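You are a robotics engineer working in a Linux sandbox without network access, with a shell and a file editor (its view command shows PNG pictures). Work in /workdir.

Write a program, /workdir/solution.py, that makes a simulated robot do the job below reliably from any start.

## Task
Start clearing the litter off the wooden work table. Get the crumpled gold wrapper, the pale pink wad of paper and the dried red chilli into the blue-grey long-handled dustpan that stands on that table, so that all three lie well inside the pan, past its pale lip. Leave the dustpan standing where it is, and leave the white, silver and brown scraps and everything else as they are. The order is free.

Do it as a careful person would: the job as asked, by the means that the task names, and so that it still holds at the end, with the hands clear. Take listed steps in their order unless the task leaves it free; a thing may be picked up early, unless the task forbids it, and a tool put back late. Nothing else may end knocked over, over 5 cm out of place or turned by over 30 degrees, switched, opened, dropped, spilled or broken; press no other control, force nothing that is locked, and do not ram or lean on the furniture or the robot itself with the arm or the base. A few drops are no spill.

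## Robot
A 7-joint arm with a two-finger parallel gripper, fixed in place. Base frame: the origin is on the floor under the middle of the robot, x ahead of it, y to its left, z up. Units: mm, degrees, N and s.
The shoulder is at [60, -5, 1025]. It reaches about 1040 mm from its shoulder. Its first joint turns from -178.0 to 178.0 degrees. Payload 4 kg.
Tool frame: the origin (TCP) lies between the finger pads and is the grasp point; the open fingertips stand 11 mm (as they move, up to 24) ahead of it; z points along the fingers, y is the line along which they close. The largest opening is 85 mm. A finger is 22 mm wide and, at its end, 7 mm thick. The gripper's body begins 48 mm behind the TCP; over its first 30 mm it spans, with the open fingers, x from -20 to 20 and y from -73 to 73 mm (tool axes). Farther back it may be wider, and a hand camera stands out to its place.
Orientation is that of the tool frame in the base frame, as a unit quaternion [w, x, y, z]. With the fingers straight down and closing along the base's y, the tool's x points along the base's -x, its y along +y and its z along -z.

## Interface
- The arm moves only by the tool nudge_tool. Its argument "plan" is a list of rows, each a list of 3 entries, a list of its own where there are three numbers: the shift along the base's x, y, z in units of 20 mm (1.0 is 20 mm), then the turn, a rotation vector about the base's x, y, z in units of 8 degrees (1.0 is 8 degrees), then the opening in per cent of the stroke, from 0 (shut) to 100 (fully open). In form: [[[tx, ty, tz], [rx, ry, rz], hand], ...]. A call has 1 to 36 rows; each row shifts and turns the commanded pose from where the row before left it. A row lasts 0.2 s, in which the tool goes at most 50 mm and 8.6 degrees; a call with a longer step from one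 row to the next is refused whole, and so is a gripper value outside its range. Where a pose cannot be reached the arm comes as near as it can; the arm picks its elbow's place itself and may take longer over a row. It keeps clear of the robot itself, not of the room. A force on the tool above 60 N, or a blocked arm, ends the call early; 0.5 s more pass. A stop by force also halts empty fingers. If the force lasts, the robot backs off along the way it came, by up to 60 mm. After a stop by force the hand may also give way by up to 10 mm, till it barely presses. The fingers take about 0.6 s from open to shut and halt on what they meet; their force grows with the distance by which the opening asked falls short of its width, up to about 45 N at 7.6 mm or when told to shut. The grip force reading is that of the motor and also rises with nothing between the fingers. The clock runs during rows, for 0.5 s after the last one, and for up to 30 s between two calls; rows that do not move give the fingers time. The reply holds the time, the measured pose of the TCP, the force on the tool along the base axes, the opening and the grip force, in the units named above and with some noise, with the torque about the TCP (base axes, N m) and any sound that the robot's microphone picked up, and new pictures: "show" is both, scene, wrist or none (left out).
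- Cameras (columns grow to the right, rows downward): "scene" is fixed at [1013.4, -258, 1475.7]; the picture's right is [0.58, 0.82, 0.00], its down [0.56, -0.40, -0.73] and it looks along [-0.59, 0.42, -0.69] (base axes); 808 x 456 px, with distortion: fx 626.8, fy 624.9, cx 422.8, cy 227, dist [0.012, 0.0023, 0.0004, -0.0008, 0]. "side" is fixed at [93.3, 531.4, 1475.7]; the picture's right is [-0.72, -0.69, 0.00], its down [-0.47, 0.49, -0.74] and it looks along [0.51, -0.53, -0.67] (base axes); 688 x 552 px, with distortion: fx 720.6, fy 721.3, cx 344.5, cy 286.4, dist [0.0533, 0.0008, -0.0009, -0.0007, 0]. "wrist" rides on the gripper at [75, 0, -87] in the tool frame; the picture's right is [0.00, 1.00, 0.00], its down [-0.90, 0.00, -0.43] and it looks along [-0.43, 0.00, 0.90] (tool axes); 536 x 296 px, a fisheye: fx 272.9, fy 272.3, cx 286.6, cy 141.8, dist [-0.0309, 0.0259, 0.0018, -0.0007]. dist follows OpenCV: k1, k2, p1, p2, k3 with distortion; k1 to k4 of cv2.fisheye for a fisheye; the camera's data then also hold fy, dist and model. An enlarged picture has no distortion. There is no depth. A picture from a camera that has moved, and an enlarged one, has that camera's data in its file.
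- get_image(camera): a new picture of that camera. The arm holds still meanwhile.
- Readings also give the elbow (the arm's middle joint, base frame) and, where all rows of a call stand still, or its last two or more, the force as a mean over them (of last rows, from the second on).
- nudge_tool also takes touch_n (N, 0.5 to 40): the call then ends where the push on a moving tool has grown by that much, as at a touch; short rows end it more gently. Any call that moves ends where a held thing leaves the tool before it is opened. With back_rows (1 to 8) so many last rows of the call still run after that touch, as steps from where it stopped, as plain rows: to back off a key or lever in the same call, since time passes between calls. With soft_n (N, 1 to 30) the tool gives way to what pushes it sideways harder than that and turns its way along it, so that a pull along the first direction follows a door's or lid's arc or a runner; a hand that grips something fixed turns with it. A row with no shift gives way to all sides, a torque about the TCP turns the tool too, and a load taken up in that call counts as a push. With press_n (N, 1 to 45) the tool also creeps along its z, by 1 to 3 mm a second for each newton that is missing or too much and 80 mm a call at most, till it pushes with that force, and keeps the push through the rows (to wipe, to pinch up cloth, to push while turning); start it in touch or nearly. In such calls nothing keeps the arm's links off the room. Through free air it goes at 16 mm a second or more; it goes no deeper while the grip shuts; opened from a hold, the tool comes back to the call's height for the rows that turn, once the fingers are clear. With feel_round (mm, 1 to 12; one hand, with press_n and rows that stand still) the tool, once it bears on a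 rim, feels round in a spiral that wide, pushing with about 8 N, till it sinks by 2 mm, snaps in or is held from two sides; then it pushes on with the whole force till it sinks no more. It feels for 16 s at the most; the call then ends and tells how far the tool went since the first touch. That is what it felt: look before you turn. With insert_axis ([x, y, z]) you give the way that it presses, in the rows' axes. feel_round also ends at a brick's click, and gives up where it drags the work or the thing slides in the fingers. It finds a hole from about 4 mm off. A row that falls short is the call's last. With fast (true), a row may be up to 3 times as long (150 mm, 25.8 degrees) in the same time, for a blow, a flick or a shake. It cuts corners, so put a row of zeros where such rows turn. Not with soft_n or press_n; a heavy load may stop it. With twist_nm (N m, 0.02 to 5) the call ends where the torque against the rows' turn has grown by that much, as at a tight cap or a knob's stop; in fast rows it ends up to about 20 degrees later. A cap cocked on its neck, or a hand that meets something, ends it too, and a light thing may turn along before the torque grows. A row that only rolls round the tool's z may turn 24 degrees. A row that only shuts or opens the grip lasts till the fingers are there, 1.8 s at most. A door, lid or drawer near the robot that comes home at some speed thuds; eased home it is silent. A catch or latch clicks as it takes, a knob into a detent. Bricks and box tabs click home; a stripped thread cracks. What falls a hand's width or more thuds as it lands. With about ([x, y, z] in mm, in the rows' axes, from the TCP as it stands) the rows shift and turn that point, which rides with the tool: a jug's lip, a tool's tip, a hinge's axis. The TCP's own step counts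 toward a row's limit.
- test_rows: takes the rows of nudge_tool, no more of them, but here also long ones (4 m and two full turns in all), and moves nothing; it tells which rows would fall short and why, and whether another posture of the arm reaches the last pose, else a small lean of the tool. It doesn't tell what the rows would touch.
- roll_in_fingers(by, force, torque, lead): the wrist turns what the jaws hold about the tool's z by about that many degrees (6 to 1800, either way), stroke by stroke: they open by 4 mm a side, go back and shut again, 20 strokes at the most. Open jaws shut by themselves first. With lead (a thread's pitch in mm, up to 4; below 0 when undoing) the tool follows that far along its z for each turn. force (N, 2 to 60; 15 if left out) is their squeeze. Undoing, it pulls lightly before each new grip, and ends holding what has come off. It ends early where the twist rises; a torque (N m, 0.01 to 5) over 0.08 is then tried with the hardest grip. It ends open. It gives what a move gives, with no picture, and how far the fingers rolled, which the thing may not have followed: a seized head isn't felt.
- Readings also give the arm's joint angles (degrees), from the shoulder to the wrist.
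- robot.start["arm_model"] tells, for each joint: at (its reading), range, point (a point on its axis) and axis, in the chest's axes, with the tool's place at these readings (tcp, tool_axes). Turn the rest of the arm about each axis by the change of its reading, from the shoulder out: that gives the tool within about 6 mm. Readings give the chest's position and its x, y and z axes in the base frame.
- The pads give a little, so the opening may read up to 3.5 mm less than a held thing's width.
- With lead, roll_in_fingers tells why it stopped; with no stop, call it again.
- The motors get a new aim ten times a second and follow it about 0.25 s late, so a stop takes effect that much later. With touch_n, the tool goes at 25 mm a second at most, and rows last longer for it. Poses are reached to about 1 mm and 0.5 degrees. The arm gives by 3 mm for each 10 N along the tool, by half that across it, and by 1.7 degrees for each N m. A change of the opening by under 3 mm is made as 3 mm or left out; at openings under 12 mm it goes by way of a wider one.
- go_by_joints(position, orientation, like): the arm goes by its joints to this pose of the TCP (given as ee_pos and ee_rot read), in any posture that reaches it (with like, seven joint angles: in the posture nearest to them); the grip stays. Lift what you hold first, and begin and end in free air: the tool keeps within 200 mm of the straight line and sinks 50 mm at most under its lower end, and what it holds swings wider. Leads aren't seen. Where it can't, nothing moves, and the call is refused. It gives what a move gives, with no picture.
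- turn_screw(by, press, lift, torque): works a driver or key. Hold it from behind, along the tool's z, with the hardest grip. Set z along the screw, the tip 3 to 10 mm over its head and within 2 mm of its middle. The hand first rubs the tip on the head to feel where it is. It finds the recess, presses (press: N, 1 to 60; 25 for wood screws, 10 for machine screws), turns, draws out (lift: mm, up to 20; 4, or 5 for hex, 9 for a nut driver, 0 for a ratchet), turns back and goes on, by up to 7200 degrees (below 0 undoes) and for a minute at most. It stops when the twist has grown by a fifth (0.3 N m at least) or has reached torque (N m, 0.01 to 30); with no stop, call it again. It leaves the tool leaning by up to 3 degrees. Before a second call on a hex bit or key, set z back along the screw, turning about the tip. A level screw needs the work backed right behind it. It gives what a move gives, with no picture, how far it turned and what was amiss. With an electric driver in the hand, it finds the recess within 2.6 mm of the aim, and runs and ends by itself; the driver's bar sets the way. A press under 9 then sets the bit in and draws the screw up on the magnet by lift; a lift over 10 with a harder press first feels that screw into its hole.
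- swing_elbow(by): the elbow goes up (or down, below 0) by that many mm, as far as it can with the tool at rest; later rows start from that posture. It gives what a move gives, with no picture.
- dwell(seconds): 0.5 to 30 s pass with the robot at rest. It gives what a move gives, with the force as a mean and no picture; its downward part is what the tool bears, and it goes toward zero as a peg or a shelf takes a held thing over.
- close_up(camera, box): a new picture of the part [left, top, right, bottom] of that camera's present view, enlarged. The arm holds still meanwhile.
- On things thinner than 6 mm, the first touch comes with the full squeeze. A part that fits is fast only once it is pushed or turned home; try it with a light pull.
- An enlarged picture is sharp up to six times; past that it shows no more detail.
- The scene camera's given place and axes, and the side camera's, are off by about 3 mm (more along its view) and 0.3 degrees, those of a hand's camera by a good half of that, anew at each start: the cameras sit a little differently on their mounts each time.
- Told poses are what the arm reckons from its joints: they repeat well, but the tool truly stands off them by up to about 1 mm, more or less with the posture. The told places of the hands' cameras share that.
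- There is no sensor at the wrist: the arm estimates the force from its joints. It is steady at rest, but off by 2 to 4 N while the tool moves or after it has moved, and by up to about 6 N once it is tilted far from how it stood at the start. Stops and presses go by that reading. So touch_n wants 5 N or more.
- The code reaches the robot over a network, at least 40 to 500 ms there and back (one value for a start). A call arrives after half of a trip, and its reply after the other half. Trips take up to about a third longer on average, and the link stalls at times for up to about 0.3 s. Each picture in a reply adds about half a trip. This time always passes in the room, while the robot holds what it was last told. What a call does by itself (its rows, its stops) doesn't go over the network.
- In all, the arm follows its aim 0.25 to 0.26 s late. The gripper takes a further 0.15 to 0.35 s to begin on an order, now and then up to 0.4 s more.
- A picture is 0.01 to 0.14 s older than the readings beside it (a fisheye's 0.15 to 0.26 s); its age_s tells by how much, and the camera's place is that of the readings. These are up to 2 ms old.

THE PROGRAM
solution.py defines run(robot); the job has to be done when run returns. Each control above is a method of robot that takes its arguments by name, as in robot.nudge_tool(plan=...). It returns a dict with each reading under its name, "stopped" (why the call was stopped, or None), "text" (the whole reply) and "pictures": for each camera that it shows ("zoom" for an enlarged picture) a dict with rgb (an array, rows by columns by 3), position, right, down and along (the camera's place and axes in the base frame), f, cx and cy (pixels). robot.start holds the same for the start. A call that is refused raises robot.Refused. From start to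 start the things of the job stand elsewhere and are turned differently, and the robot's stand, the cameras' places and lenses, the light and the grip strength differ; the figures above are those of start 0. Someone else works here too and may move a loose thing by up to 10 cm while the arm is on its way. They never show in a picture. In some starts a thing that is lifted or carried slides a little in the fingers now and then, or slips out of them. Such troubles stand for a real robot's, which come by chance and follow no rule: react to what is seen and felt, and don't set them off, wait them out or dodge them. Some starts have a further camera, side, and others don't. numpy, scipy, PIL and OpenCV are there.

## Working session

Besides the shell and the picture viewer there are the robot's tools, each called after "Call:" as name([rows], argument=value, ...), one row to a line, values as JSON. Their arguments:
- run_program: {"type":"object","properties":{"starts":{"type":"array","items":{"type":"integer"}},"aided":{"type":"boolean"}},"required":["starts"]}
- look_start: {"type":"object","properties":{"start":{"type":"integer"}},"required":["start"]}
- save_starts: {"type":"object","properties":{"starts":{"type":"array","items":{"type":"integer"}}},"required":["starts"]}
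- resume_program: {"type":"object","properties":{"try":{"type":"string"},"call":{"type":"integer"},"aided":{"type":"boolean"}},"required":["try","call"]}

Start 0 reads:
time: 0.0
ee_pos: [506.1, -197.9, 1030.3]
ee_rot: [0.0, -0.001, 1.0, 0.0]
contact_force: [0.0, 0.0, 0.0]
wrist_torque: [0.0, 0.0, 0.0]
gripper_width: 85.3
gripper_force: 0.0
joint angles: [-0.1, 28.2, 39.7, 77.6, -17.8, 80.4, -140.6]
elbow: [262.0, -6.9, 1394.0]
chest position: [-0.0, 0.1, 1024.8]
chest axes: [[1.0, 0.0, 0.0], [0.0, 1.0, 0.0], [0.0, 0.0, 1.0]]
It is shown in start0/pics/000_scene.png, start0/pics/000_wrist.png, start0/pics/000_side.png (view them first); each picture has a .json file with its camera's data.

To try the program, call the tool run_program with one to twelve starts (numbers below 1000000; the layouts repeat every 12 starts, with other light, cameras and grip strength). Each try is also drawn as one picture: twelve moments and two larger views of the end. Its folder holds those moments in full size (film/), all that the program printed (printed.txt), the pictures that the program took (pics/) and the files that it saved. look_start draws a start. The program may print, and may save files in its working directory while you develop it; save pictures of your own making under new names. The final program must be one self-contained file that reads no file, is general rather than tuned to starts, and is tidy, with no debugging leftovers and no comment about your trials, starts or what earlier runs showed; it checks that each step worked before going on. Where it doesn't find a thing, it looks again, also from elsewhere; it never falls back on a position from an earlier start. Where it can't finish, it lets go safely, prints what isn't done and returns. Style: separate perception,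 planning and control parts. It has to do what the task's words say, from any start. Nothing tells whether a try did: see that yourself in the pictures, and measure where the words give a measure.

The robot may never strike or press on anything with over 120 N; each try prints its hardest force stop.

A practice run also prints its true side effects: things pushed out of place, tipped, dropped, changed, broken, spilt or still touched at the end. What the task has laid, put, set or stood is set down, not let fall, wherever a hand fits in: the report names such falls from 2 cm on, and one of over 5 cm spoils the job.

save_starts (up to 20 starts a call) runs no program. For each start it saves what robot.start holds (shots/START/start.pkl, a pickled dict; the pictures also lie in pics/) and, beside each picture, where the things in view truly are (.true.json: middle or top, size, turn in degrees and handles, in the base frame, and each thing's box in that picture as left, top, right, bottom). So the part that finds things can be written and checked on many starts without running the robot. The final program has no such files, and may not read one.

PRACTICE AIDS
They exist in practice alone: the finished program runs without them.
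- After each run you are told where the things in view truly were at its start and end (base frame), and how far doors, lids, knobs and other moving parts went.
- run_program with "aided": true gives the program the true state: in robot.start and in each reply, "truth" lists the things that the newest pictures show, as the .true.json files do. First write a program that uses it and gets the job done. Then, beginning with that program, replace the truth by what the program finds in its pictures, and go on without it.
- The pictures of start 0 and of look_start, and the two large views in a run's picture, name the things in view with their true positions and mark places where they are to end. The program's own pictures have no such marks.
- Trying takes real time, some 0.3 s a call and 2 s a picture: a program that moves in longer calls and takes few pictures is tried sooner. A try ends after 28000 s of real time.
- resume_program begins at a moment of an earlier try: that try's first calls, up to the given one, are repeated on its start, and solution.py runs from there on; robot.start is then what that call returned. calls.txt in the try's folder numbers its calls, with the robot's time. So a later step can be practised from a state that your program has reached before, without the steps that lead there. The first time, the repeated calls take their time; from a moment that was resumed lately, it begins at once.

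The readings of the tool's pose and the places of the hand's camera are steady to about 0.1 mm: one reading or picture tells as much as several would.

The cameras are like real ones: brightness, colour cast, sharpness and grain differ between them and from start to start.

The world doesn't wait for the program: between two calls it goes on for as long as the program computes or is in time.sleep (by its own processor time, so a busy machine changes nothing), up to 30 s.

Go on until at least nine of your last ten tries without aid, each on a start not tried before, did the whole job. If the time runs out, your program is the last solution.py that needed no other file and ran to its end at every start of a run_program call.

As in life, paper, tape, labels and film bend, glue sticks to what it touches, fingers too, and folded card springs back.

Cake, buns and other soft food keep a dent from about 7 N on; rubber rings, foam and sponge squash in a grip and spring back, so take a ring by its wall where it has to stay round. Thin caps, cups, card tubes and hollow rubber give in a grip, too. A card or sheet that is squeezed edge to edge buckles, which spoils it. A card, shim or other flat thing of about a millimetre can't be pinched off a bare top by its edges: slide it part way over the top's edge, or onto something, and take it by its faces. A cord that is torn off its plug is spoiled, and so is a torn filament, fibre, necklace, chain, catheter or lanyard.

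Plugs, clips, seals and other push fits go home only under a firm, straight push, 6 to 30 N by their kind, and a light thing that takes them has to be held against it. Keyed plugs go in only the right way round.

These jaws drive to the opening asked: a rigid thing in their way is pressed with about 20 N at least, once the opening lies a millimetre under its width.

```bash
cd /workdir; ls -laR . | head -50; cat start0/pics/*.json; nproc; free -g; python3 -c "import sys,cv2,scipy,numpy;print(sys.version,cv2.__version__,scipy.__version__,numpy.__version__)"; pip list 2>/dev/null
```

```text
.:
total 16
drwxr-xr-x  4 agent agent 4096 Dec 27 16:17 .
drwxr-xr-x 22 root  root  4096 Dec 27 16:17 ..
drwxr-xr-x  2 agent agent 4096 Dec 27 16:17 pics
drwxr-xr-x  3 agent agent 4096 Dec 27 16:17 start0

./pics:
total 8
drwxr-xr-x 2 agent agent 4096 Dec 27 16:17 .
drwxr-xr-x 4 agent agent 4096 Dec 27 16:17 ..

./start0:
total 12
drwxr-xr-x 3 agent agent 4096 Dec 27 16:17 .
drwxr-xr-x 4 agent agent 4096 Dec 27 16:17 ..
drwxr-xr-x 2 agent agent 4096 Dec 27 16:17 pics

./start0/pics:
total 1032
drwxr-xr-x 2 agent agent   4096 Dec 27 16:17 .
drwxr-xr-x 3 agent agent   4096 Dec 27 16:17 ..
-rw-r--r-- 1 agent agent    274 Jan  1  1970 000_scene.json
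-rw-r--r-- 1 agent agent 402751 Jan  1  1970 000_scene.png
-rw-r--r-- 1 agent agent    274 Jan  1  1970 000_side.json
-rw-r--r-- 1 agent agent 406388 Jan  1  1970 000_side.png
-rw-r--r-- 1 agent agent    271 Jan  1  1970 000_wrist.json
-rw-r--r-- 1 agent agent 217358 Jan  1  1970 000_wrist.png
{"position": [1013.4, -258.0, 1475.7], "right": [0.5793, 0.8151, 0.0], "down": [0.5585, -0.3969, -0.7283], "along": [-0.5937, 0.4219, -0.6852], "f": 626.8, "cx": 422.8, "cy": 227.0, "fy": 624.9, "dist": [0.012, 0.0023, 0.0004, -0.0008, 0], "model": "radial", "age_s": 0.095}{"position": [93.3, 531.4, 1475.7], "right": [-0.7231, -0.6908, 0.0], "down": [-0.4654, 0.4872, -0.739], "along": [0.5105, -0.5343, -0.6737], "f": 720.6, "cx": 344.5, "cy": 286.4, "fy": 721.3, "dist": [0.0533, 0.0008, -0.0009, -0.0007, 0], "model": "radial", "age_s": 0.097}{"position": [431.7, -197.7, 1118.4], "right": [-0.0026, 1.0, -0.0003], "down": [0.9023, 0.0025, 0.4309], "along": [0.4309, 0.001, -0.9023], "f": 272.9, "cx": 286.6, "cy": 141.8, "fy": 272.3, "dist": [-0.0309, 0.0259, 0.0018, -0.0007], "model": "fisheye", "age_s": 0.218}2
               total        used        free      shared  buff/cache   available
Mem:               3           0           3           0           0           3
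Swap:              0           0           0
3.13.15 (main, Aug  5 2026, 12:25:43) [GCC 15.3.0] 4.12.0 1.16.1 2.3.5
```

View /workdir/start0/pics/000_scene.png

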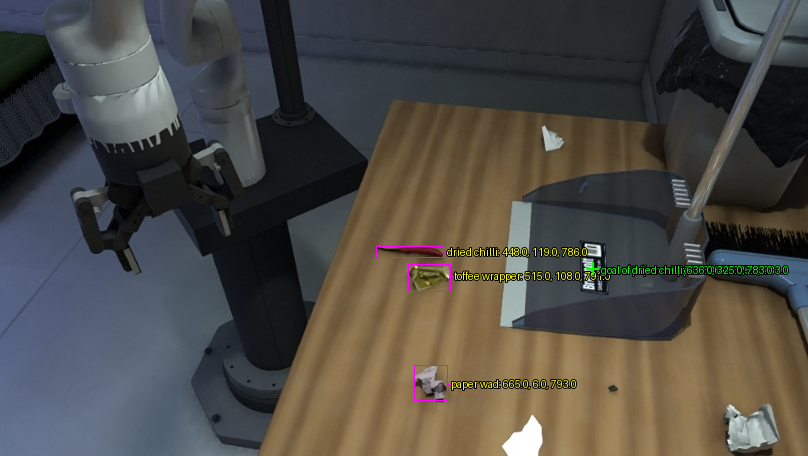

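View /workdir/start0/pics/000_wrist.png

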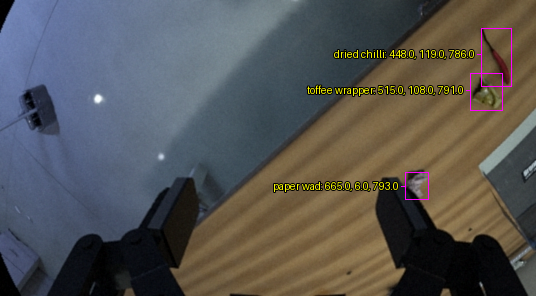

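View /workdir/start0/pics/000_side.png

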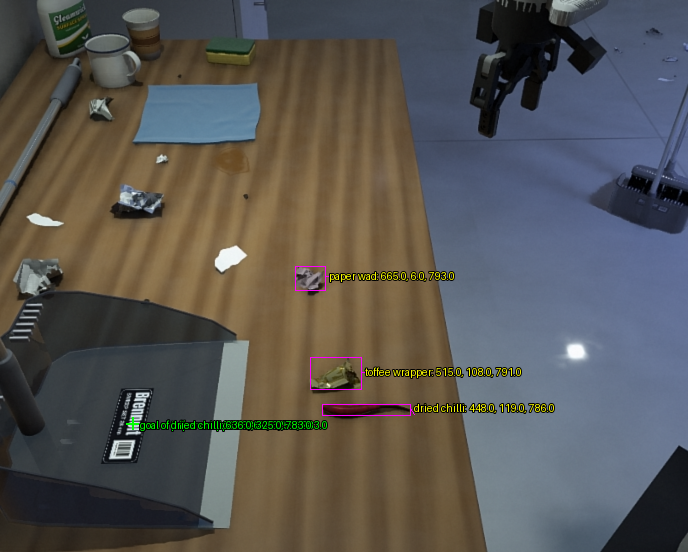

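Call:
save_starts(starts=[0,1,2,3,4,5,6,7,8,9,10,11,12,13,14,15,16,17,18,19])

```text
shots/0: start.pkl, pics/000_scene.true.json, pics/000_wrist.true.json, pics/000_side.true.json
shots/1: start.pkl, pics/000_scene.true.json, pics/000_wrist.true.json, pics/000_side.true.json
shots/2: start.pkl, pics/000_scene.true.json, pics/000_wrist.true.json, pics/000_side.true.json
shots/3: start.pkl, pics/000_scene.true.json, pics/000_wrist.true.json, pics/000_side.true.json
shots/4: start.pkl, pics/000_scene.true.json, pics/000_wrist.true.json, pics/000_side.true.json
shots/5: start.pkl, pics/000_scene.true.json, pics/000_wrist.true.json, pics/000_side.true.json
shots/6: start.pkl, pics/000_scene.true.json, pics/000_wrist.true.json, pics/000_side.true.json
shots/7: start.pkl, pics/000_scene.true.json, pics/000_wrist.true.json, pics/000_side.true.json
shots/8: start.pkl, pics/000_scene.true.json, pics/000_wrist.true.json, pics/000_side.true.json
shots/9: start.pkl, pics/000_scene.true.json, pics/000_wrist.true.json, pics/000_side.true.json
shots/10: start.pkl, pics/000_scene.true.json, pics/000_wrist.true.json, pics/000_side.true.json
shots/11: start.pkl, pics/000_scene.true.json, pics/000_wrist.true.json, pics/000_side.true.json
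shots/12: start.pkl, pics/000_scene.true.json, pics/000_wrist.true.json, pics/000_side.true.json
shots/13: start.pkl, pics/000_scene.true.json, pics/000_wrist.true.json, pics/000_side.true.json
shots/14: start.pkl, pics/000_scene.true.json, pics/000_wrist.true.json, pics/000_side.true.json
shots/15: start.pkl, pics/000_scene.true.json, pics/000_wrist.true.json, pics/000_side.true.json
shots/16: start.pkl, pics/000_scene.true.json, pics/000_wrist.true.json, pics/000_side.true.json
shots/17: start.pkl, pics/000_scene.true.json, pics/000_wrist.true.json, pics/000_side.true.json
shots/18: start.pkl, pics/000_scene.true.json, pics/000_wrist.true.json, pics/000_side.true.json
shots/19: start.pkl, pics/000_scene.true.json, pics/000_wrist.true.json, pics/000_side.true.json
```

```bash
cd /workdir; ls -R shots/0; cat shots/0/pics/*.true.json; python3 -c "
import pickle,pprint
d=pickle.load(open('shots/0/start.pkl','rb'))
for k,v in d.items():
    if k=='pictures':
        for c,p in v.items(): print(c,{a:(b if a!='rgb' else b.shape) for a,b in p.items()})
    else: print(k,repr(v))
"
```

```text
shots/0:
pics
start.pkl

shots/0/pics:
000_scene.json
000_scene.png
000_scene.true.json
000_side.json
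000_side.png
000_side.true.json
000_wrist.json
000_wrist.png
000_wrist.true.json
{"time_s": 0.0, "things": [{"name": "paper wad", "centre": [665.0, 6.0, 793.0], "size": [48.0, 36.0, 26.0], "yaw": -177.0, "tilt": 0, "foot_top_z": [780.0, 806.0], "box": [414, 365, 447, 400]}, {"name": "blue dustpan", "top": [636.0, 325.0, 783.0], "size": [220.0, 190.0], "yaw": -45.0}, {"name": "toffee wrapper", "centre": [515.0, 108.0, 791.0], "size": [62.0, 43.0, 26.0], "yaw": -127.0, "tilt": 5, "foot_top_z": [775.0, 808.0], "box": [408, 264, 450, 291]}, {"name": "dried chilli", "centre": [448.0, 119.0, 786.0], "size": [105.0, 17.0, 12.0], "yaw": -138.0, "tilt": 0, "foot_top_z": [780.0, 792.0], "box": [376, 246, 443, 257]}]}{"time_s": 0.0, "things": [{"name": "paper wad", "centre": [665.0, 6.0, 793.0], "size": [48.0, 36.0, 26.0], "yaw": -177.0, "tilt": 0, "foot_top_z": [780.0, 806.0], "box": [295, 266, 325, 290]}, {"name": "blue dustpan", "top": [636.0, 325.0, 783.0], "size": [220.0, 190.0], "yaw": -45.0}, {"name": "toffee wrapper", "centre": [515.0, 108.0, 791.0], "size": [62.0, 43.0, 26.0], "yaw": -127.0, "tilt": 5, "foot_top_z": [775.0, 808.0], "box": [310, 357, 361, 389]}, {"name": "dried chilli", "centre": [448.0, 119.0, 786.0], "size": [105.0, 17.0, 12.0], "yaw": -138.0, "tilt": 0, "foot_top_z": [780.0, 792.0], "box": [322, 404, 410, 415]}]}{"time_s": 0.0, "things": [{"name": "paper wad", "centre": [665.0, 6.0, 793.0], "size": [48.0, 36.0, 26.0], "yaw": -177.0, "tilt": 0, "foot_top_z": [780.0, 806.0], "box": [405, 172, 428, 199]}, {"name": "blue dustpan", "top": [636.0, 325.0, 783.0], "size": [220.0, 190.0], "yaw": -45.0}, {"name": "toffee wrapper", "centre": [515.0, 108.0, 791.0], "size": [62.0, 43.0, 26.0], "yaw": -127.0, "tilt": 5, "foot_top_z": [775.0, 808.0], "box": [470, 73, 502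, 110]}, {"name": "dried chilli", "centre": [448.0, 119.0, 786.0], "size": [105.0, 17.0, 12.0], "yaw": -138.0, "tilt": 0, "foot_top_z": [780.0, 792.0], "box": [481, 28, 511, 86]}]}stopped None
text 'time: 0.0\nee_pos: [506.1, -197.9, 1030.3]\nee_rot: [0.0, -0.001, 1.0, 0.0]\ncontact_force: [0.0, 0.0, 0.0]\nwrist_torque: [0.0, 0.0, 0.0]\ngripper_width: 85.3\ngripper_force: 0.0\njoint angles: [-0.1, 28.2, 39.7, 77.6, -17.8, 80.4, -140.6]\nelbow: [262.0, -6.9, 1394.0]\nchest position: [-0.0, 0.1, 1024.8]\nchest axes: [[1.0, 0.0, 0.0], [0.0, 1.0, 0.0], [0.0, 0.0, 1.0]]'
time 0.0
ee_pos [506.1, -197.9, 1030.3]
ee_rot [0.0, -0.001, 1.0, 0.0]
contact_force [0.0, 0.0, 0.0]
wrist_torque [0.0, 0.0, 0.0]
gripper_width 85.3
gripper_force 0.0
joint angles [-0.1, 28.2, 39.7, 77.6, -17.8, 80.4, -140.6]
elbow [262.0, -6.9, 1394.0]
chest position [-0.0, 0.1, 1024.8]
chest axes [[1.0, 0.0, 0.0], [0.0, 1.0, 0.0], [0.0, 0.0, 1.0]]
scene {'position': array([1013.4, -258. , 1475.7]), 'right': array([0.5793, 0.8151, 0.    ]), 'down': array([ 0.5585, -0.3969, -0.7283]), 'along': array([-0.5937,  0.4219, -0.6852]), 'f': 626.8, 'cx': 422.8, 'cy': 227.0, 'fy': 624.9, 'dist': array([ 0.012 ,  0.0023,  0.0004, -0.0008,  0.    ]), 'model': 'radial', 'age_s': 0.095, 'rgb': (456, 808, 3)}
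wrist {'position': array([ 431.7, -197.7, 1118.4]), 'right': array([-2.6e-03,  1.0e+00, -3.0e-04]), 'down': array([0.9023, 0.0025, 0.4309]), 'along': array([ 0.4309,  0.001 , -0.9023]), 'f': 272.9, 'cx': 286.6, 'cy': 141.8, 'fy': 272.3, 'dist': array([-0.0309,  0.0259,  0.0018, -0.0007]), 'model': 'fisheye', 'age_s': 0.218, 'rgb': (296, 536, 3)}
side {'position': array([  93.3,  531.4, 1475.7]), 'right': array([-0.7231, -0.6908,  0.    ]), 'down': array([-0.4654,  0.4872, -0.739 ]), 'along': array([ 0.5105, -0.5343, -0.6737]), 'f': 720.6, 'cx': 344.5, 'cy': 286.4, 'fy': 721.3, 'dist': array([ 0.0533,  0.0008, -0.0009, -0.0007,  0.    ]), 'model': 'radial', 'age_s': 0.097, 'rgb': (552, 688, 3)}
arm_model {'at': [-0.08, 28.17, 39.66, 77.59, -17.83, 80.44, -140.64], 'range': [[-175.0, 175.0], [-126.0, 126.0], [-175.0, 175.0], [2.0, 145.0], [-175.0, 175.0], [-117.0, 117.0], [-175.0, 175.0]], 'point': [[60.0, 0.0, -128.4], [60.0, -5.4, 0.0], [159.3, -11.9, 185.5], [262.2, -7.1, 369.0], [424.9, -132.3, 332.6], [505.9, -198.3, 315.0], [506.2, -198.1, 147.6]], 'axis': [[0.0, 0.0, 1.0], [0.0013, 1.0, 0.0], [-0.4721, 0.0006, -0.8815], [0.5636, 0.7691, -0.3013], [-0.7634, 0.6243, 0.1656], [0.6331, 0.774, 0.0008], [-0.0008, -0.0003, 1.0]], 'slides': [False, False, False, False, False, False, False], 'tcp': [506.3, -198.1, 5.5], 'tool_axes': [[-1.0, -0.0013, -0.0008], [-0.0013, 1.0, 0.0003], [0.0008, 0.0003, -1.0]]}
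```

```bash
cd /workdir; mkdir -p dev; cat > dev/mont.py <<'E'
import pickle,cv2,numpy as np,sys
def mont(ims,cols,name,scale=1):
    h=max(i.shape[0] for i in ims); w=max(i.shape[1] for i in ims)
    rows=(len(ims)+cols-1)//cols
    M=np.zeros((rows*h,cols*w,3),np.uint8)
    for k,i in enumerate(ims):
        M[k//cols*h:k//cols*h+i.shape[0],k%cols*w:k%cols*w+i.shape[1]]=i
    if scale!=1: M=cv2.resize(M,None,fx=scale,fy=scale,interpolation=cv2.INTER_AREA)
    cv2.imwrite(name,M[...,::-1])
if __name__=='__main__':
    D=[pickle.load(open(f'shots/{s}/start.pkl','rb')) for s in range(20)]
    for c in ['scene','side','wrist']:
        ims=[]
        for s,d in enumerate(D):
            if c in d['pictures']:
                i=d['pictures'][c]['rgb'].copy(); cv2.putText(i,str(s),(5,25),0,0.9,(255,255,0),2); ims.append(i)
        print(c,len(ims))
        for k in range(0,len(ims),6 if c!='wrist' else 12):
            mont(ims[k:k+(6 if c!='wrist' else 12)],2 if c=='scene' else 3,f'dev/m_{c}_{k}.png')
    for s,d in enumerate(D):
        print(s,d['ee_pos'],d['ee_rot'],d.get('chest position'),{c:(p['position'],p['rgb'].shape,p['f']) for c,p in d['pictures'].items()})
E
python3 dev/mont.py
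```

```text
scene 20
side 20
wrist 20
0 [506.1, -197.9, 1030.3] [0.0, -0.001, 1.0, 0.0] [-0.0, 0.1, 1024.8] {'scene': (array([1013.4, -258. , 1475.7]), (456, 808, 3), 626.8), 'wrist': (array([ 431.7, -197.7, 1118.4]), (296, 536, 3), 272.9), 'side': (array([  93.3,  531.4, 1475.7]), (552, 688, 3), 720.6)}
1 [459.3, -6.9, 1040.0] [0.0, -0.002, 1.0, -0.001] [0.1, -0.1, 1024.8] {'scene': (array([-158.8,  675.9, 1827.3]), (456, 808, 3), 626.8), 'wrist': (array([ 383.4,   -7. , 1128.3]), (296, 536, 3), 272.9), 'side': (array([ 957.6,  492.1, 1566.7]), (552, 688, 3), 623.8)}
2 [275.0, 368.1, 1064.5] [0.0, 0.0, 1.0, -0.001] [-0.2, -0.2, 1024.9] {'scene': (array([ 941.6, -168.9, 1569.2]), (456, 808, 3), 520.6), 'wrist': (array([ 199.1,  367.9, 1152.5]), (296, 536, 3), 272.9), 'side': (array([ 348.8, -358.3, 1569.2]), (552, 688, 3), 646.2)}
3 [528.1, 128.5, 1078.6] [0.0, -0.001, 1.0, 0.0] [0.0, -0.1, 1024.7] {'scene': (array([ 578.2, -944.2, 1499.3]), (456, 808, 3), 517.2), 'wrist': (array([ 452.6,  128.9, 1166. ]), (296, 536, 3), 272.9), 'side': (array([ -352.9, -1306.5,  1937.3]), (552, 688, 3), 754.2)}
4 [394.4, 236.5, 1000.9] [0.0, 0.0, 1.0, 0.0] [0.0, -0.1, 1024.7] {'scene': (array([-257.9,  548.6, 1430.6]), (456, 808, 3), 521.2), 'wrist': (array([ 318.5,  236.7, 1088.6]), (296, 536, 3), 272.9), 'side': (array([1214.4,  169.8, 1430.6]), (552, 688, 3), 622.5)}
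5 [435.3, 146.1, 1075.8] [-0.001, 0.0, 1.0, 0.0] [0.1, 0.0, 1024.8] {'scene': (array([ 918. ,  -94.9, 1625. ]), (456, 808, 3), 581.0), 'wrist': (array([ 360.2,  145.3, 1163.6]), (296, 536, 3), 272.9), 'side': (array([ 334.2,  636.3, 1625. ]), (552, 688, 3), 676.8)}
6 [315.6, 342.6, 1046.3] [0.0, -0.001, 1.0, 0.0] [0.0, 0.2, 1024.7] {'scene': (array([1035.6,    2.9, 1694.2]), (456, 808, 3), 490.1), 'wrist': (array([ 241.3,  342.9, 1134.3]), (296, 536, 3), 272.9), 'side': (array([-159.6,  602.4, 1476.3]), (552, 688, 3), 707.2)}
7 [300.1, 330.6, 1009.0] [0.0, 0.0, 1.0, 0.0] [-0.0, 0.1, 1024.7] {'scene': (array([1388.7, -360. , 1736.5]), (456, 808, 3), 626.8), 'wrist': (array([ 224.9,  331.2, 1096.7]), (296, 536, 3), 272.9), 'side': (array([ 829.5, -981.3, 2124.2]), (552, 688, 3), 754.2)}
8 [443.7, 121.3, 1048.8] [0.0, 0.0, 1.0, 0.0] [-0.1, 0.0, 1024.8] {'scene': (array([ 418.5,  819. , 1637.3]), (456, 808, 3), 607.9), 'wrist': (array([ 369.3,  121.3, 1136.6]), (296, 536, 3), 272.9), 'side': (array([ 985.8,    4.9, 1637.3]), (552, 688, 3), 629.2)}
9 [448.5, 101.5, 1092.4] [0.0, 0.001, 1.0, 0.001] [-0.1, 0.1, 1024.8] {'scene': (array([  30.4,  823.1, 1651.9]), (456, 808, 3), 542.8), 'wrist': (array([ 372.7,  102.3, 1180.3]), (296, 536, 3), 272.9), 'side': (array([1182.1,   23. , 1651.9]), (552, 688, 3), 612.1)}
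10 [496.6, -61.8, 1023.3] [-0.001, 0.001, 1.0, -0.001] [-0.0, 0.0, 1024.8] {'scene': (array([1038.7, -112.5, 1605.6]), (456, 808, 3), 450.4), 'wrist': (array([ 422.1,  -62. , 1111.4]), (296, 536, 3), 272.9), 'side': (array([-160.1,  842.3, 1854.1]), (552, 688, 3), 754.1)}
11 [191.4, 418.2, 1083.5] [0.0, 0.0, 1.0, 0.0] [-0.0, -0.0, 1024.7] {'scene': (array([1172.9,  162.2, 1449. ]), (456, 808, 3), 452.9), 'wrist': (array([ 116.8,  418.4, 1171.5]), (296, 536, 3), 272.9), 'side': (array([ 705.2, -507.7, 1449. ]), (552, 688, 3), 638.6)}
12 [473.7, -200.1, 1014.5] [0.0, 0.001, 1.0, 0.0] [-0.0, -0.1, 1025.0] {'scene': (array([1210.2,  -54. , 1359.9]), (456, 808, 3), 626.8), 'wrist': (array([ 399. , -200.7, 1102.6]), (296, 536, 3), 272.9), 'side': (array([-175. ,  711.6, 1630.4]), (552, 688, 3), 754.2)}
13 [427.0, -48.0, 1060.1] [0.001, -0.001, 1.0, 0.0] [-0.1, -0.0, 1024.8] {'scene': (array([ 900.5, -341.2, 1418.4]), (456, 808, 3), 626.8), 'wrist': (array([ 351.9,  -49.2, 1147.8]), (296, 536, 3), 272.9), 'side': (array([ 104.9,  686.5, 1517.2]), (552, 688, 3), 631.1)}
14 [489.5, 136.8, 982.5] [0.0, 0.0, 1.0, 0.0] [-0.1, 0.1, 1024.8] {'scene': (array([ 302.3,  812.9, 1333.6]), (456, 808, 3), 626.8), 'wrist': (array([ 415. ,  136.6, 1070.5]), (296, 536, 3), 272.9), 'side': (array([ 971.8, -321.2, 1503.9]), (552, 688, 3), 648.1)}
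15 [460.2, -18.1, 1045.7] [0.001, 0.001, 1.0, 0.0] [-0.1, 0.1, 1024.8] {'scene': (array([ 929.5,  118.1, 1711.3]), (456, 808, 3), 626.8), 'wrist': (array([ 385.1,  -18.8, 1133.5]), (296, 536, 3), 272.9), 'side': (array([  622.3, -1213.9,  1718.5]), (552, 688, 3), 754.2)}
16 [468.5, -140.8, 1006.5] [0.0, 0.0, 1.0, -0.002] [0.0, -0.0, 1024.8] {'scene': (array([1097.9,  -94.3, 1501.6]), (456, 808, 3), 484.1), 'wrist': (array([ 393.5, -141. , 1094.3]), (296, 536, 3), 272.9), 'side': (array([ 195.2,  888.5, 1510.1]), (552, 688, 3), 601.8)}
17 [426.2, 172.0, 1042.1] [0.0, 0.0, 1.0, 0.0] [-0.0, 0.0, 1024.8] {'scene': (array([1004.6,  157.6, 1606.9]), (456, 808, 3), 506.9), 'wrist': (array([ 350.7,  172.2, 1129.9]), (296, 536, 3), 272.9), 'side': (array([ 226.1,  725.5, 1516.2]), (552, 688, 3), 636.0)}
18 [478.2, -183.4, 1060.3] [0.0, 0.0, 1.0, 0.0] [-0.1, 0.1, 1024.8] {'scene': (array([1382.3, -182.8, 1812.2]), (456, 808, 3), 626.8), 'wrist': (array([ 402.7, -183.5, 1148.2]), (296, 536, 3), 272.9), 'side': (array([ -65.7,  625.7, 1553.1]), (552, 688, 3), 656.7)}
19 [287.2, 314.1, 1009.5] [0.0, 0.0, 1.0, 0.0] [-0.2, 0.0, 1024.7] {'scene': (array([ 592. , -585.1, 1477.8]), (456, 808, 3), 626.8), 'wrist': (array([ 211.7,  314.3, 1097.6]), (296, 536, 3), 272.9), 'side': (array([1164.8,  176.3, 1616.8]), (552, 688, 3), 528.3)}
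```

View /workdir/dev/m_scene_0.png

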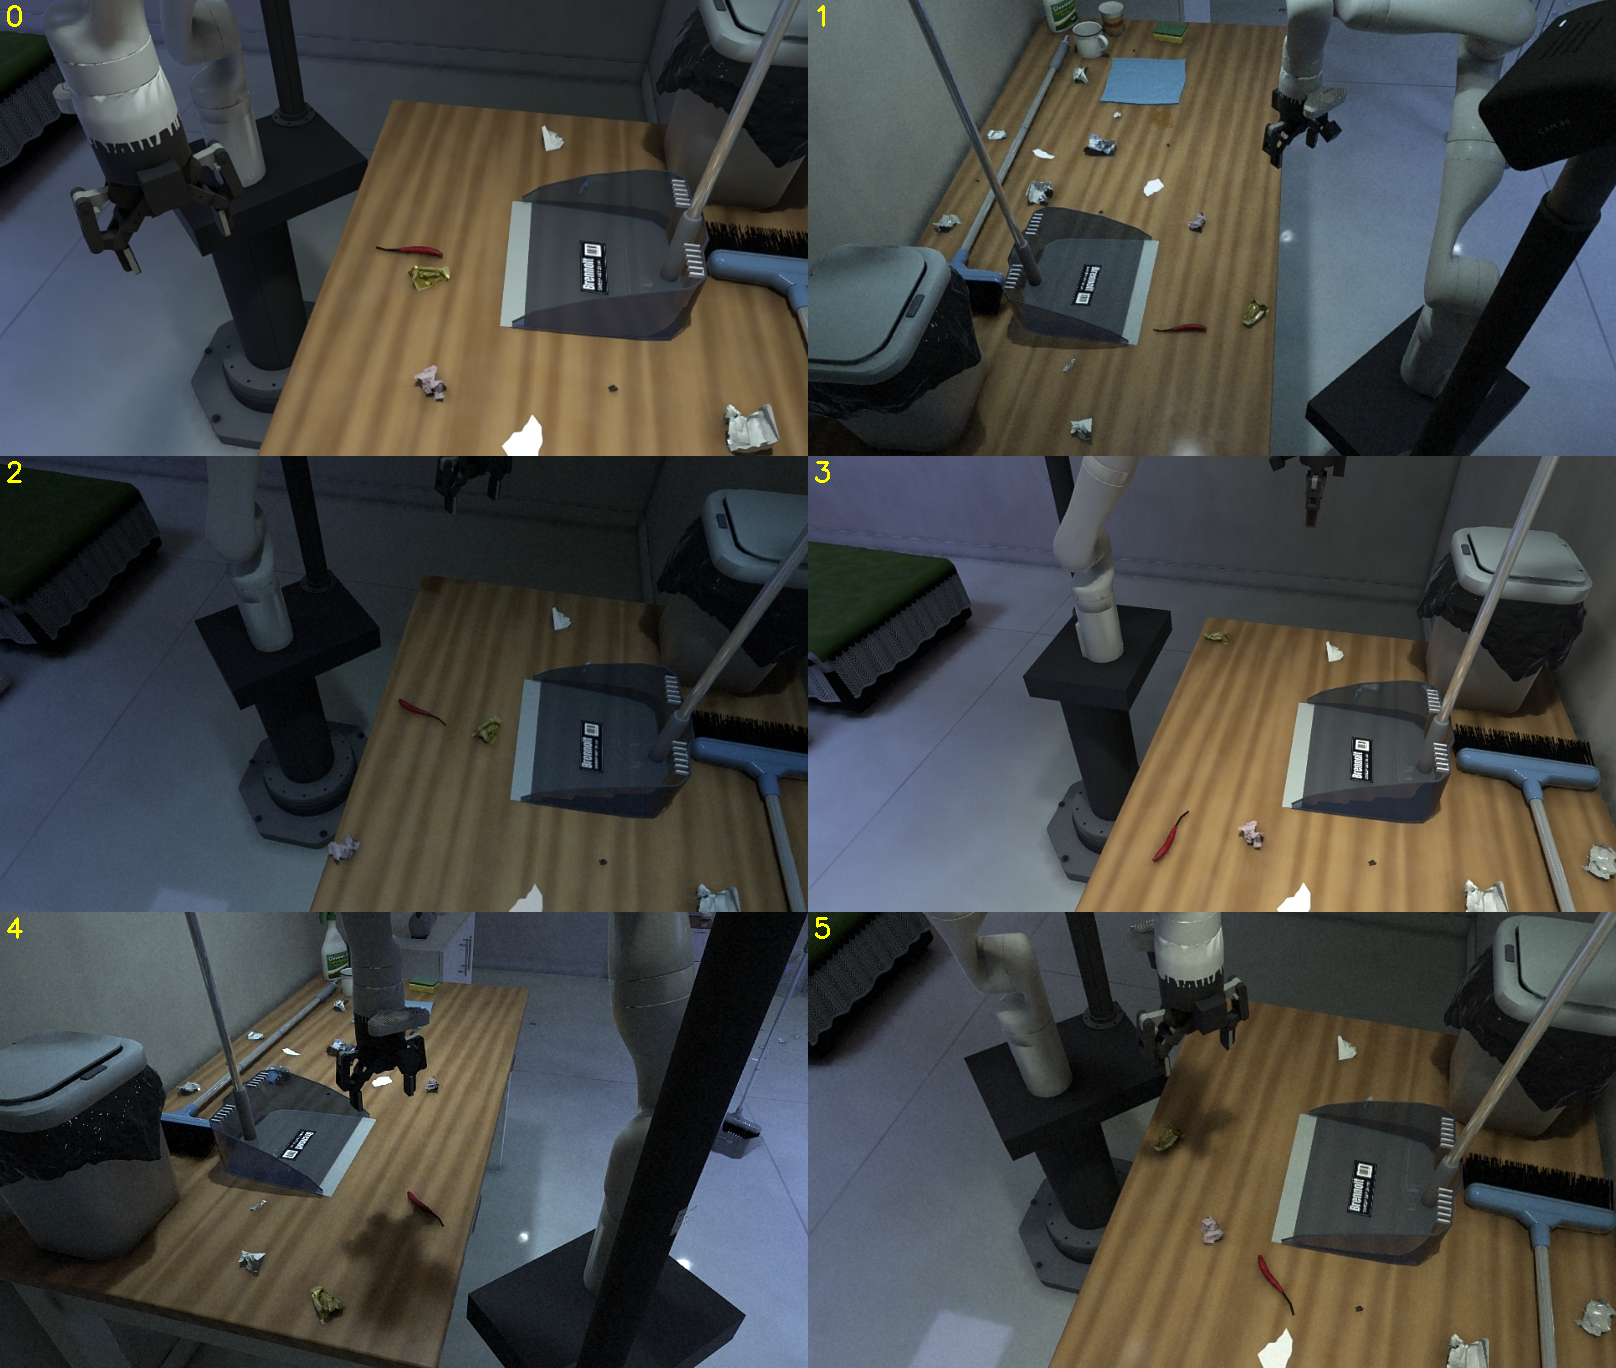

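View /workdir/dev/m_scene_6.png

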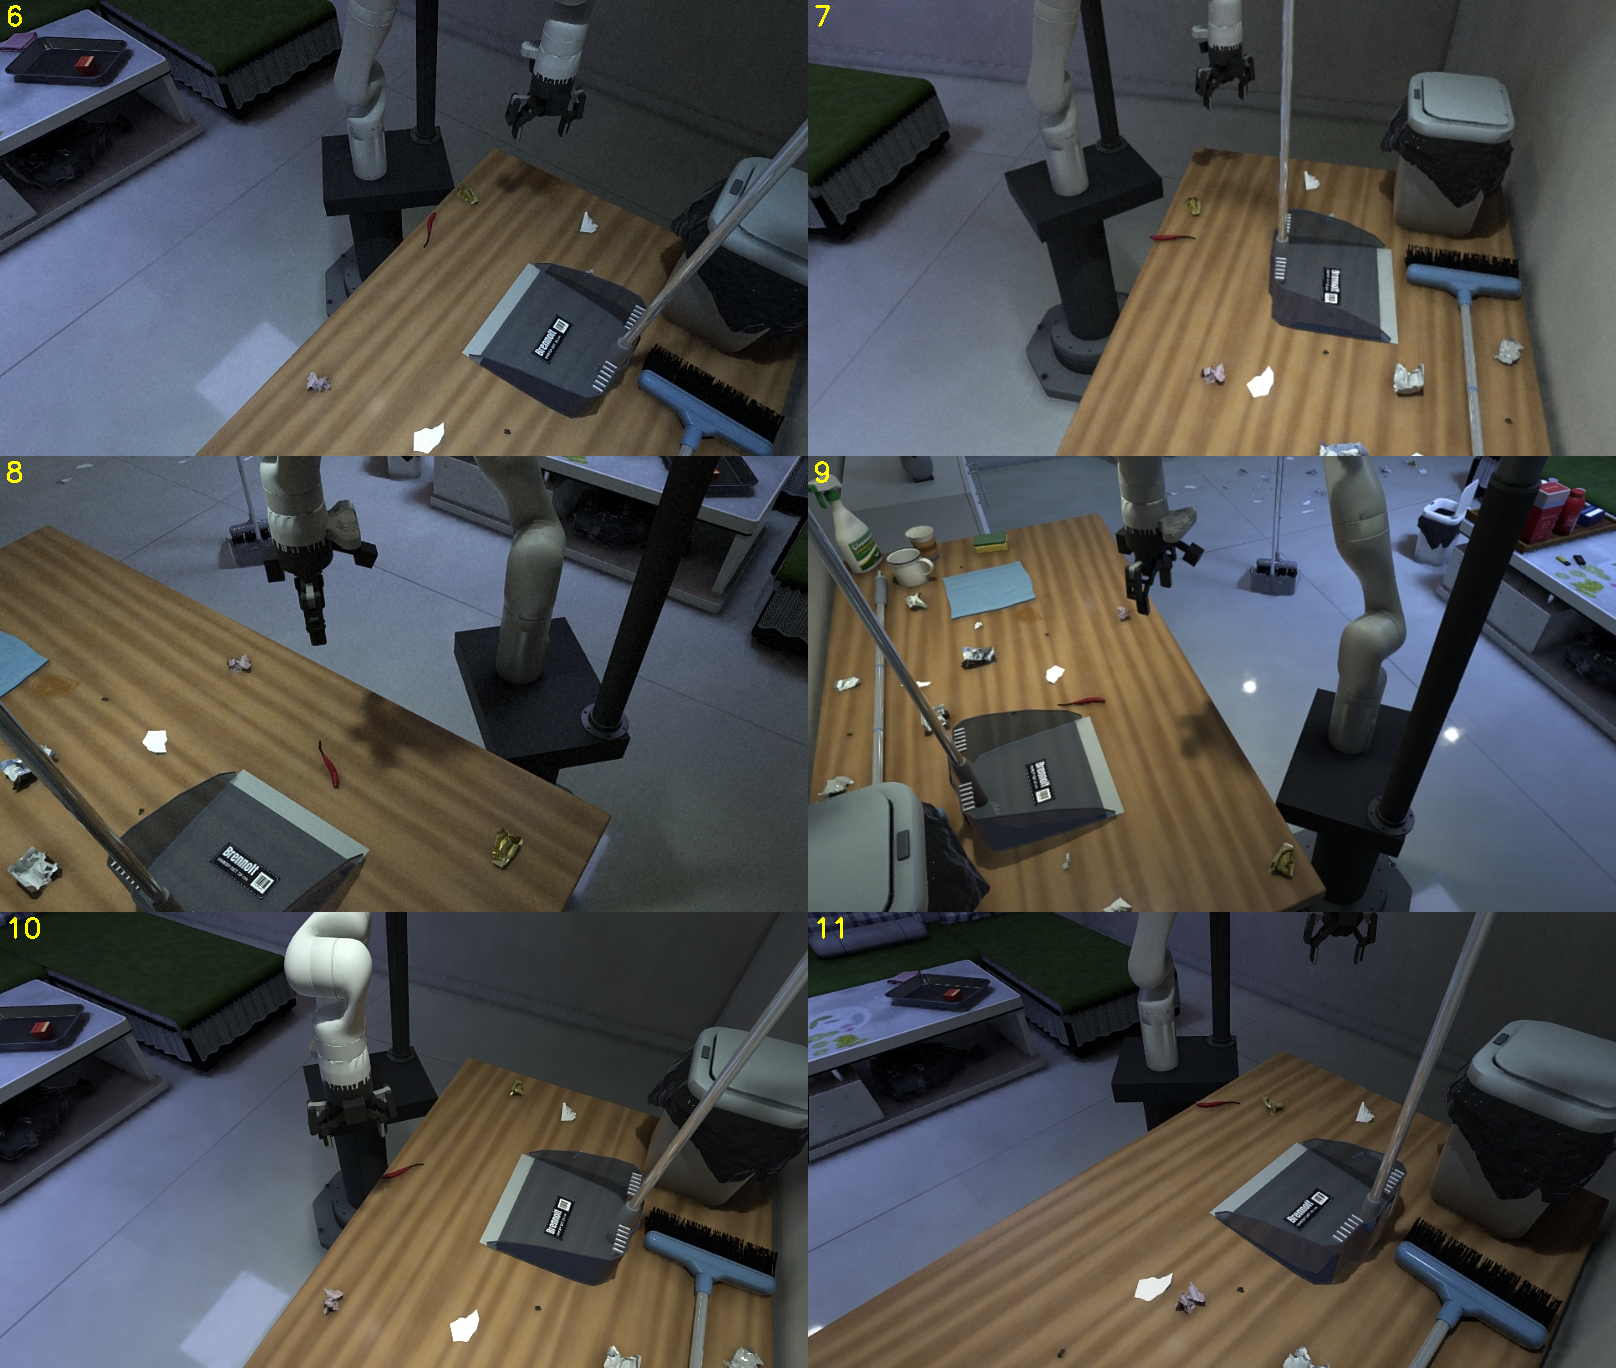

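View /workdir/dev/m_wrist_0.png

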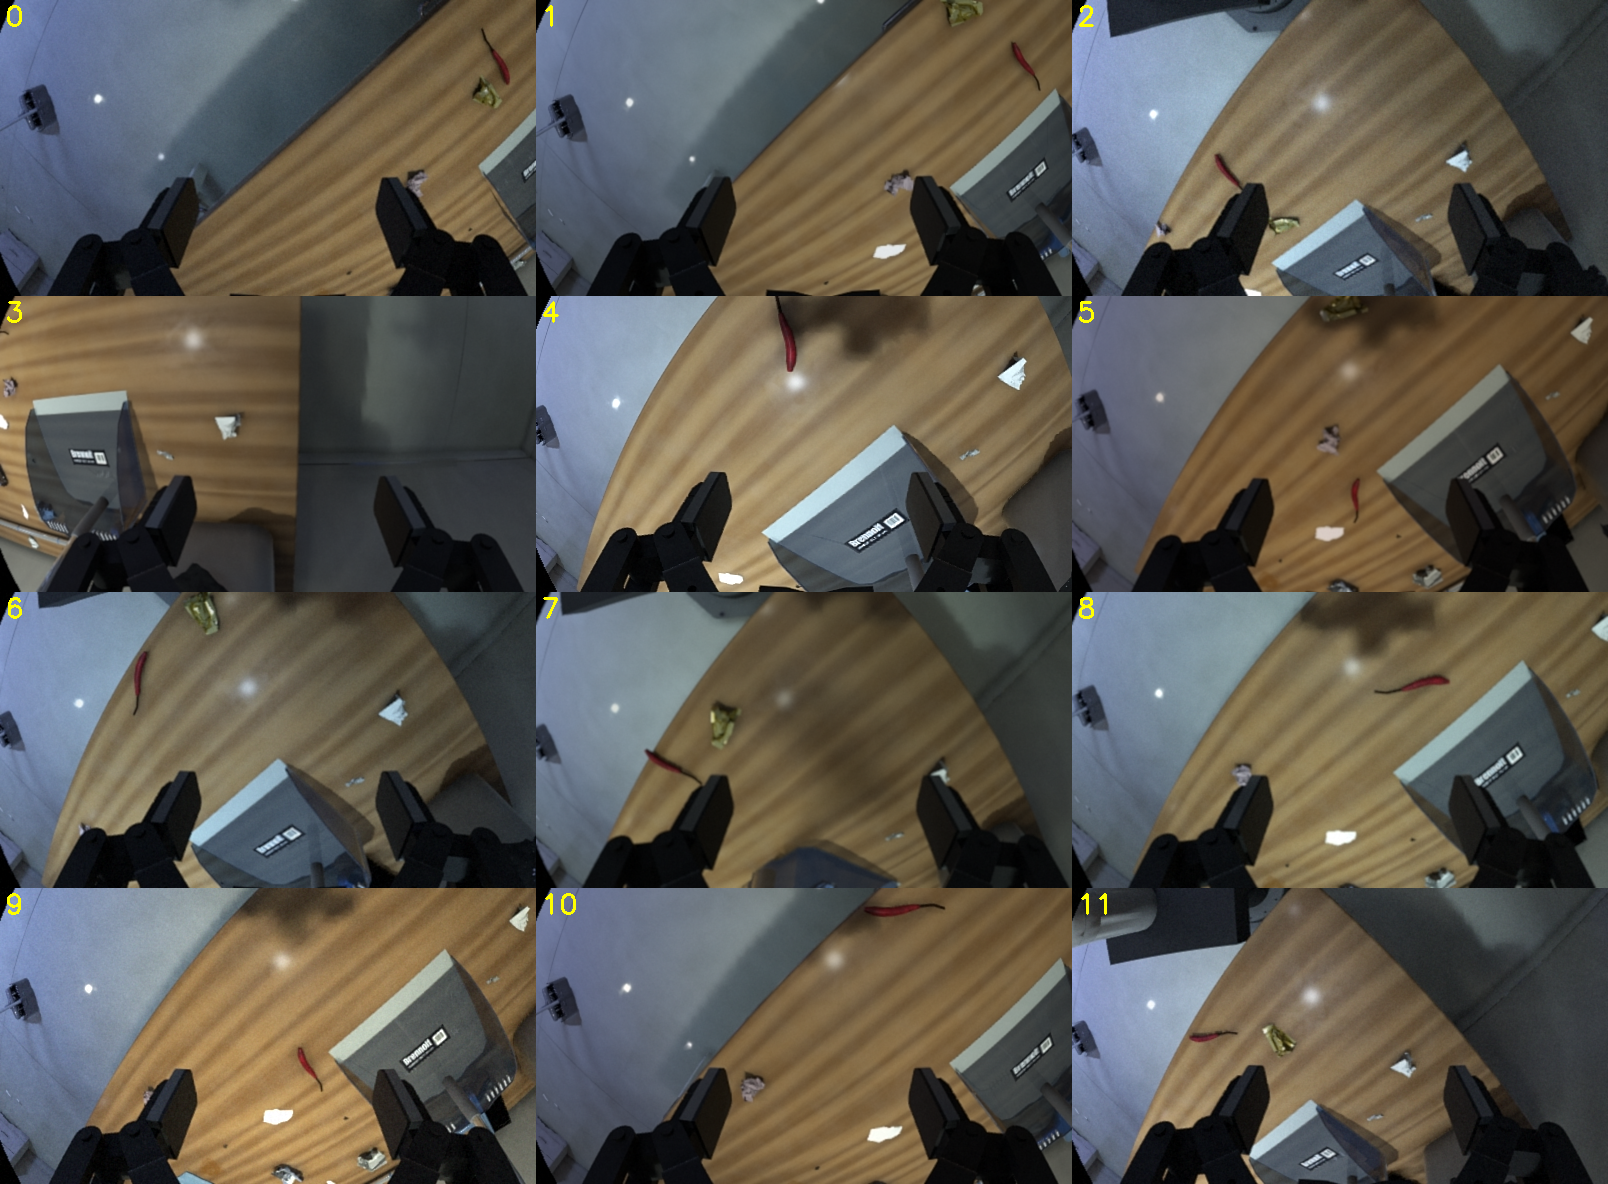

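```bash
cd /workdir; python3 -c "
import json,glob
for s in range(20):
    T={}
    seen={}
    for f in sorted(glob.glob(f'shots/{s}/pics/*.true.json')):
        for t in json.load(open(f))['things']:
            T[t['name']]=t; seen.setdefault(t['name'],[]).append(f.split('_')[1][:2])
    print(s)
    for n,t in sorted(T.items()): print('   ',n,t.get('centre',t.get('top')),t['size'],t['yaw'],t.get('tilt'),t.get('foot_top_z'),seen[n])
"
```

```text
0
    blue dustpan [636.0, 325.0, 783.0] [220.0, 190.0] -45.0 None None ['sc', 'si', 'wr']
    dried chilli [448.0, 119.0, 786.0] [105.0, 17.0, 12.0] -138.0 0 [780.0, 792.0] ['sc', 'si', 'wr']
    paper wad [665.0, 6.0, 793.0] [48.0, 36.0, 26.0] -177.0 0 [780.0, 806.0] ['sc', 'si', 'wr']
    toffee wrapper [515.0, 108.0, 791.0] [62.0, 43.0, 26.0] -127.0 5 [775.0, 808.0] ['sc', 'si', 'wr']
1
    blue dustpan [636.0, 396.0, 783.0] [220.0, 190.0] -45.0 None None ['sc', 'si', 'wr']
    dried chilli [426.0, 314.0, 786.0] [105.0, 17.0, 12.0] 48.0 0 [780.0, 792.0] ['sc', 'si', 'wr']Traceback (most recent call last):
  File "<string>", line 10, in <module>
    for n,t in sorted(T.items()): print('   ',n,t.get('centre',t.get('top')),t['size'],t['yaw'],t.get('tilt'),t.get('foot_top_z'),seen[n])
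                                                                             ~^^^^^^^^
KeyError: 'size'
```

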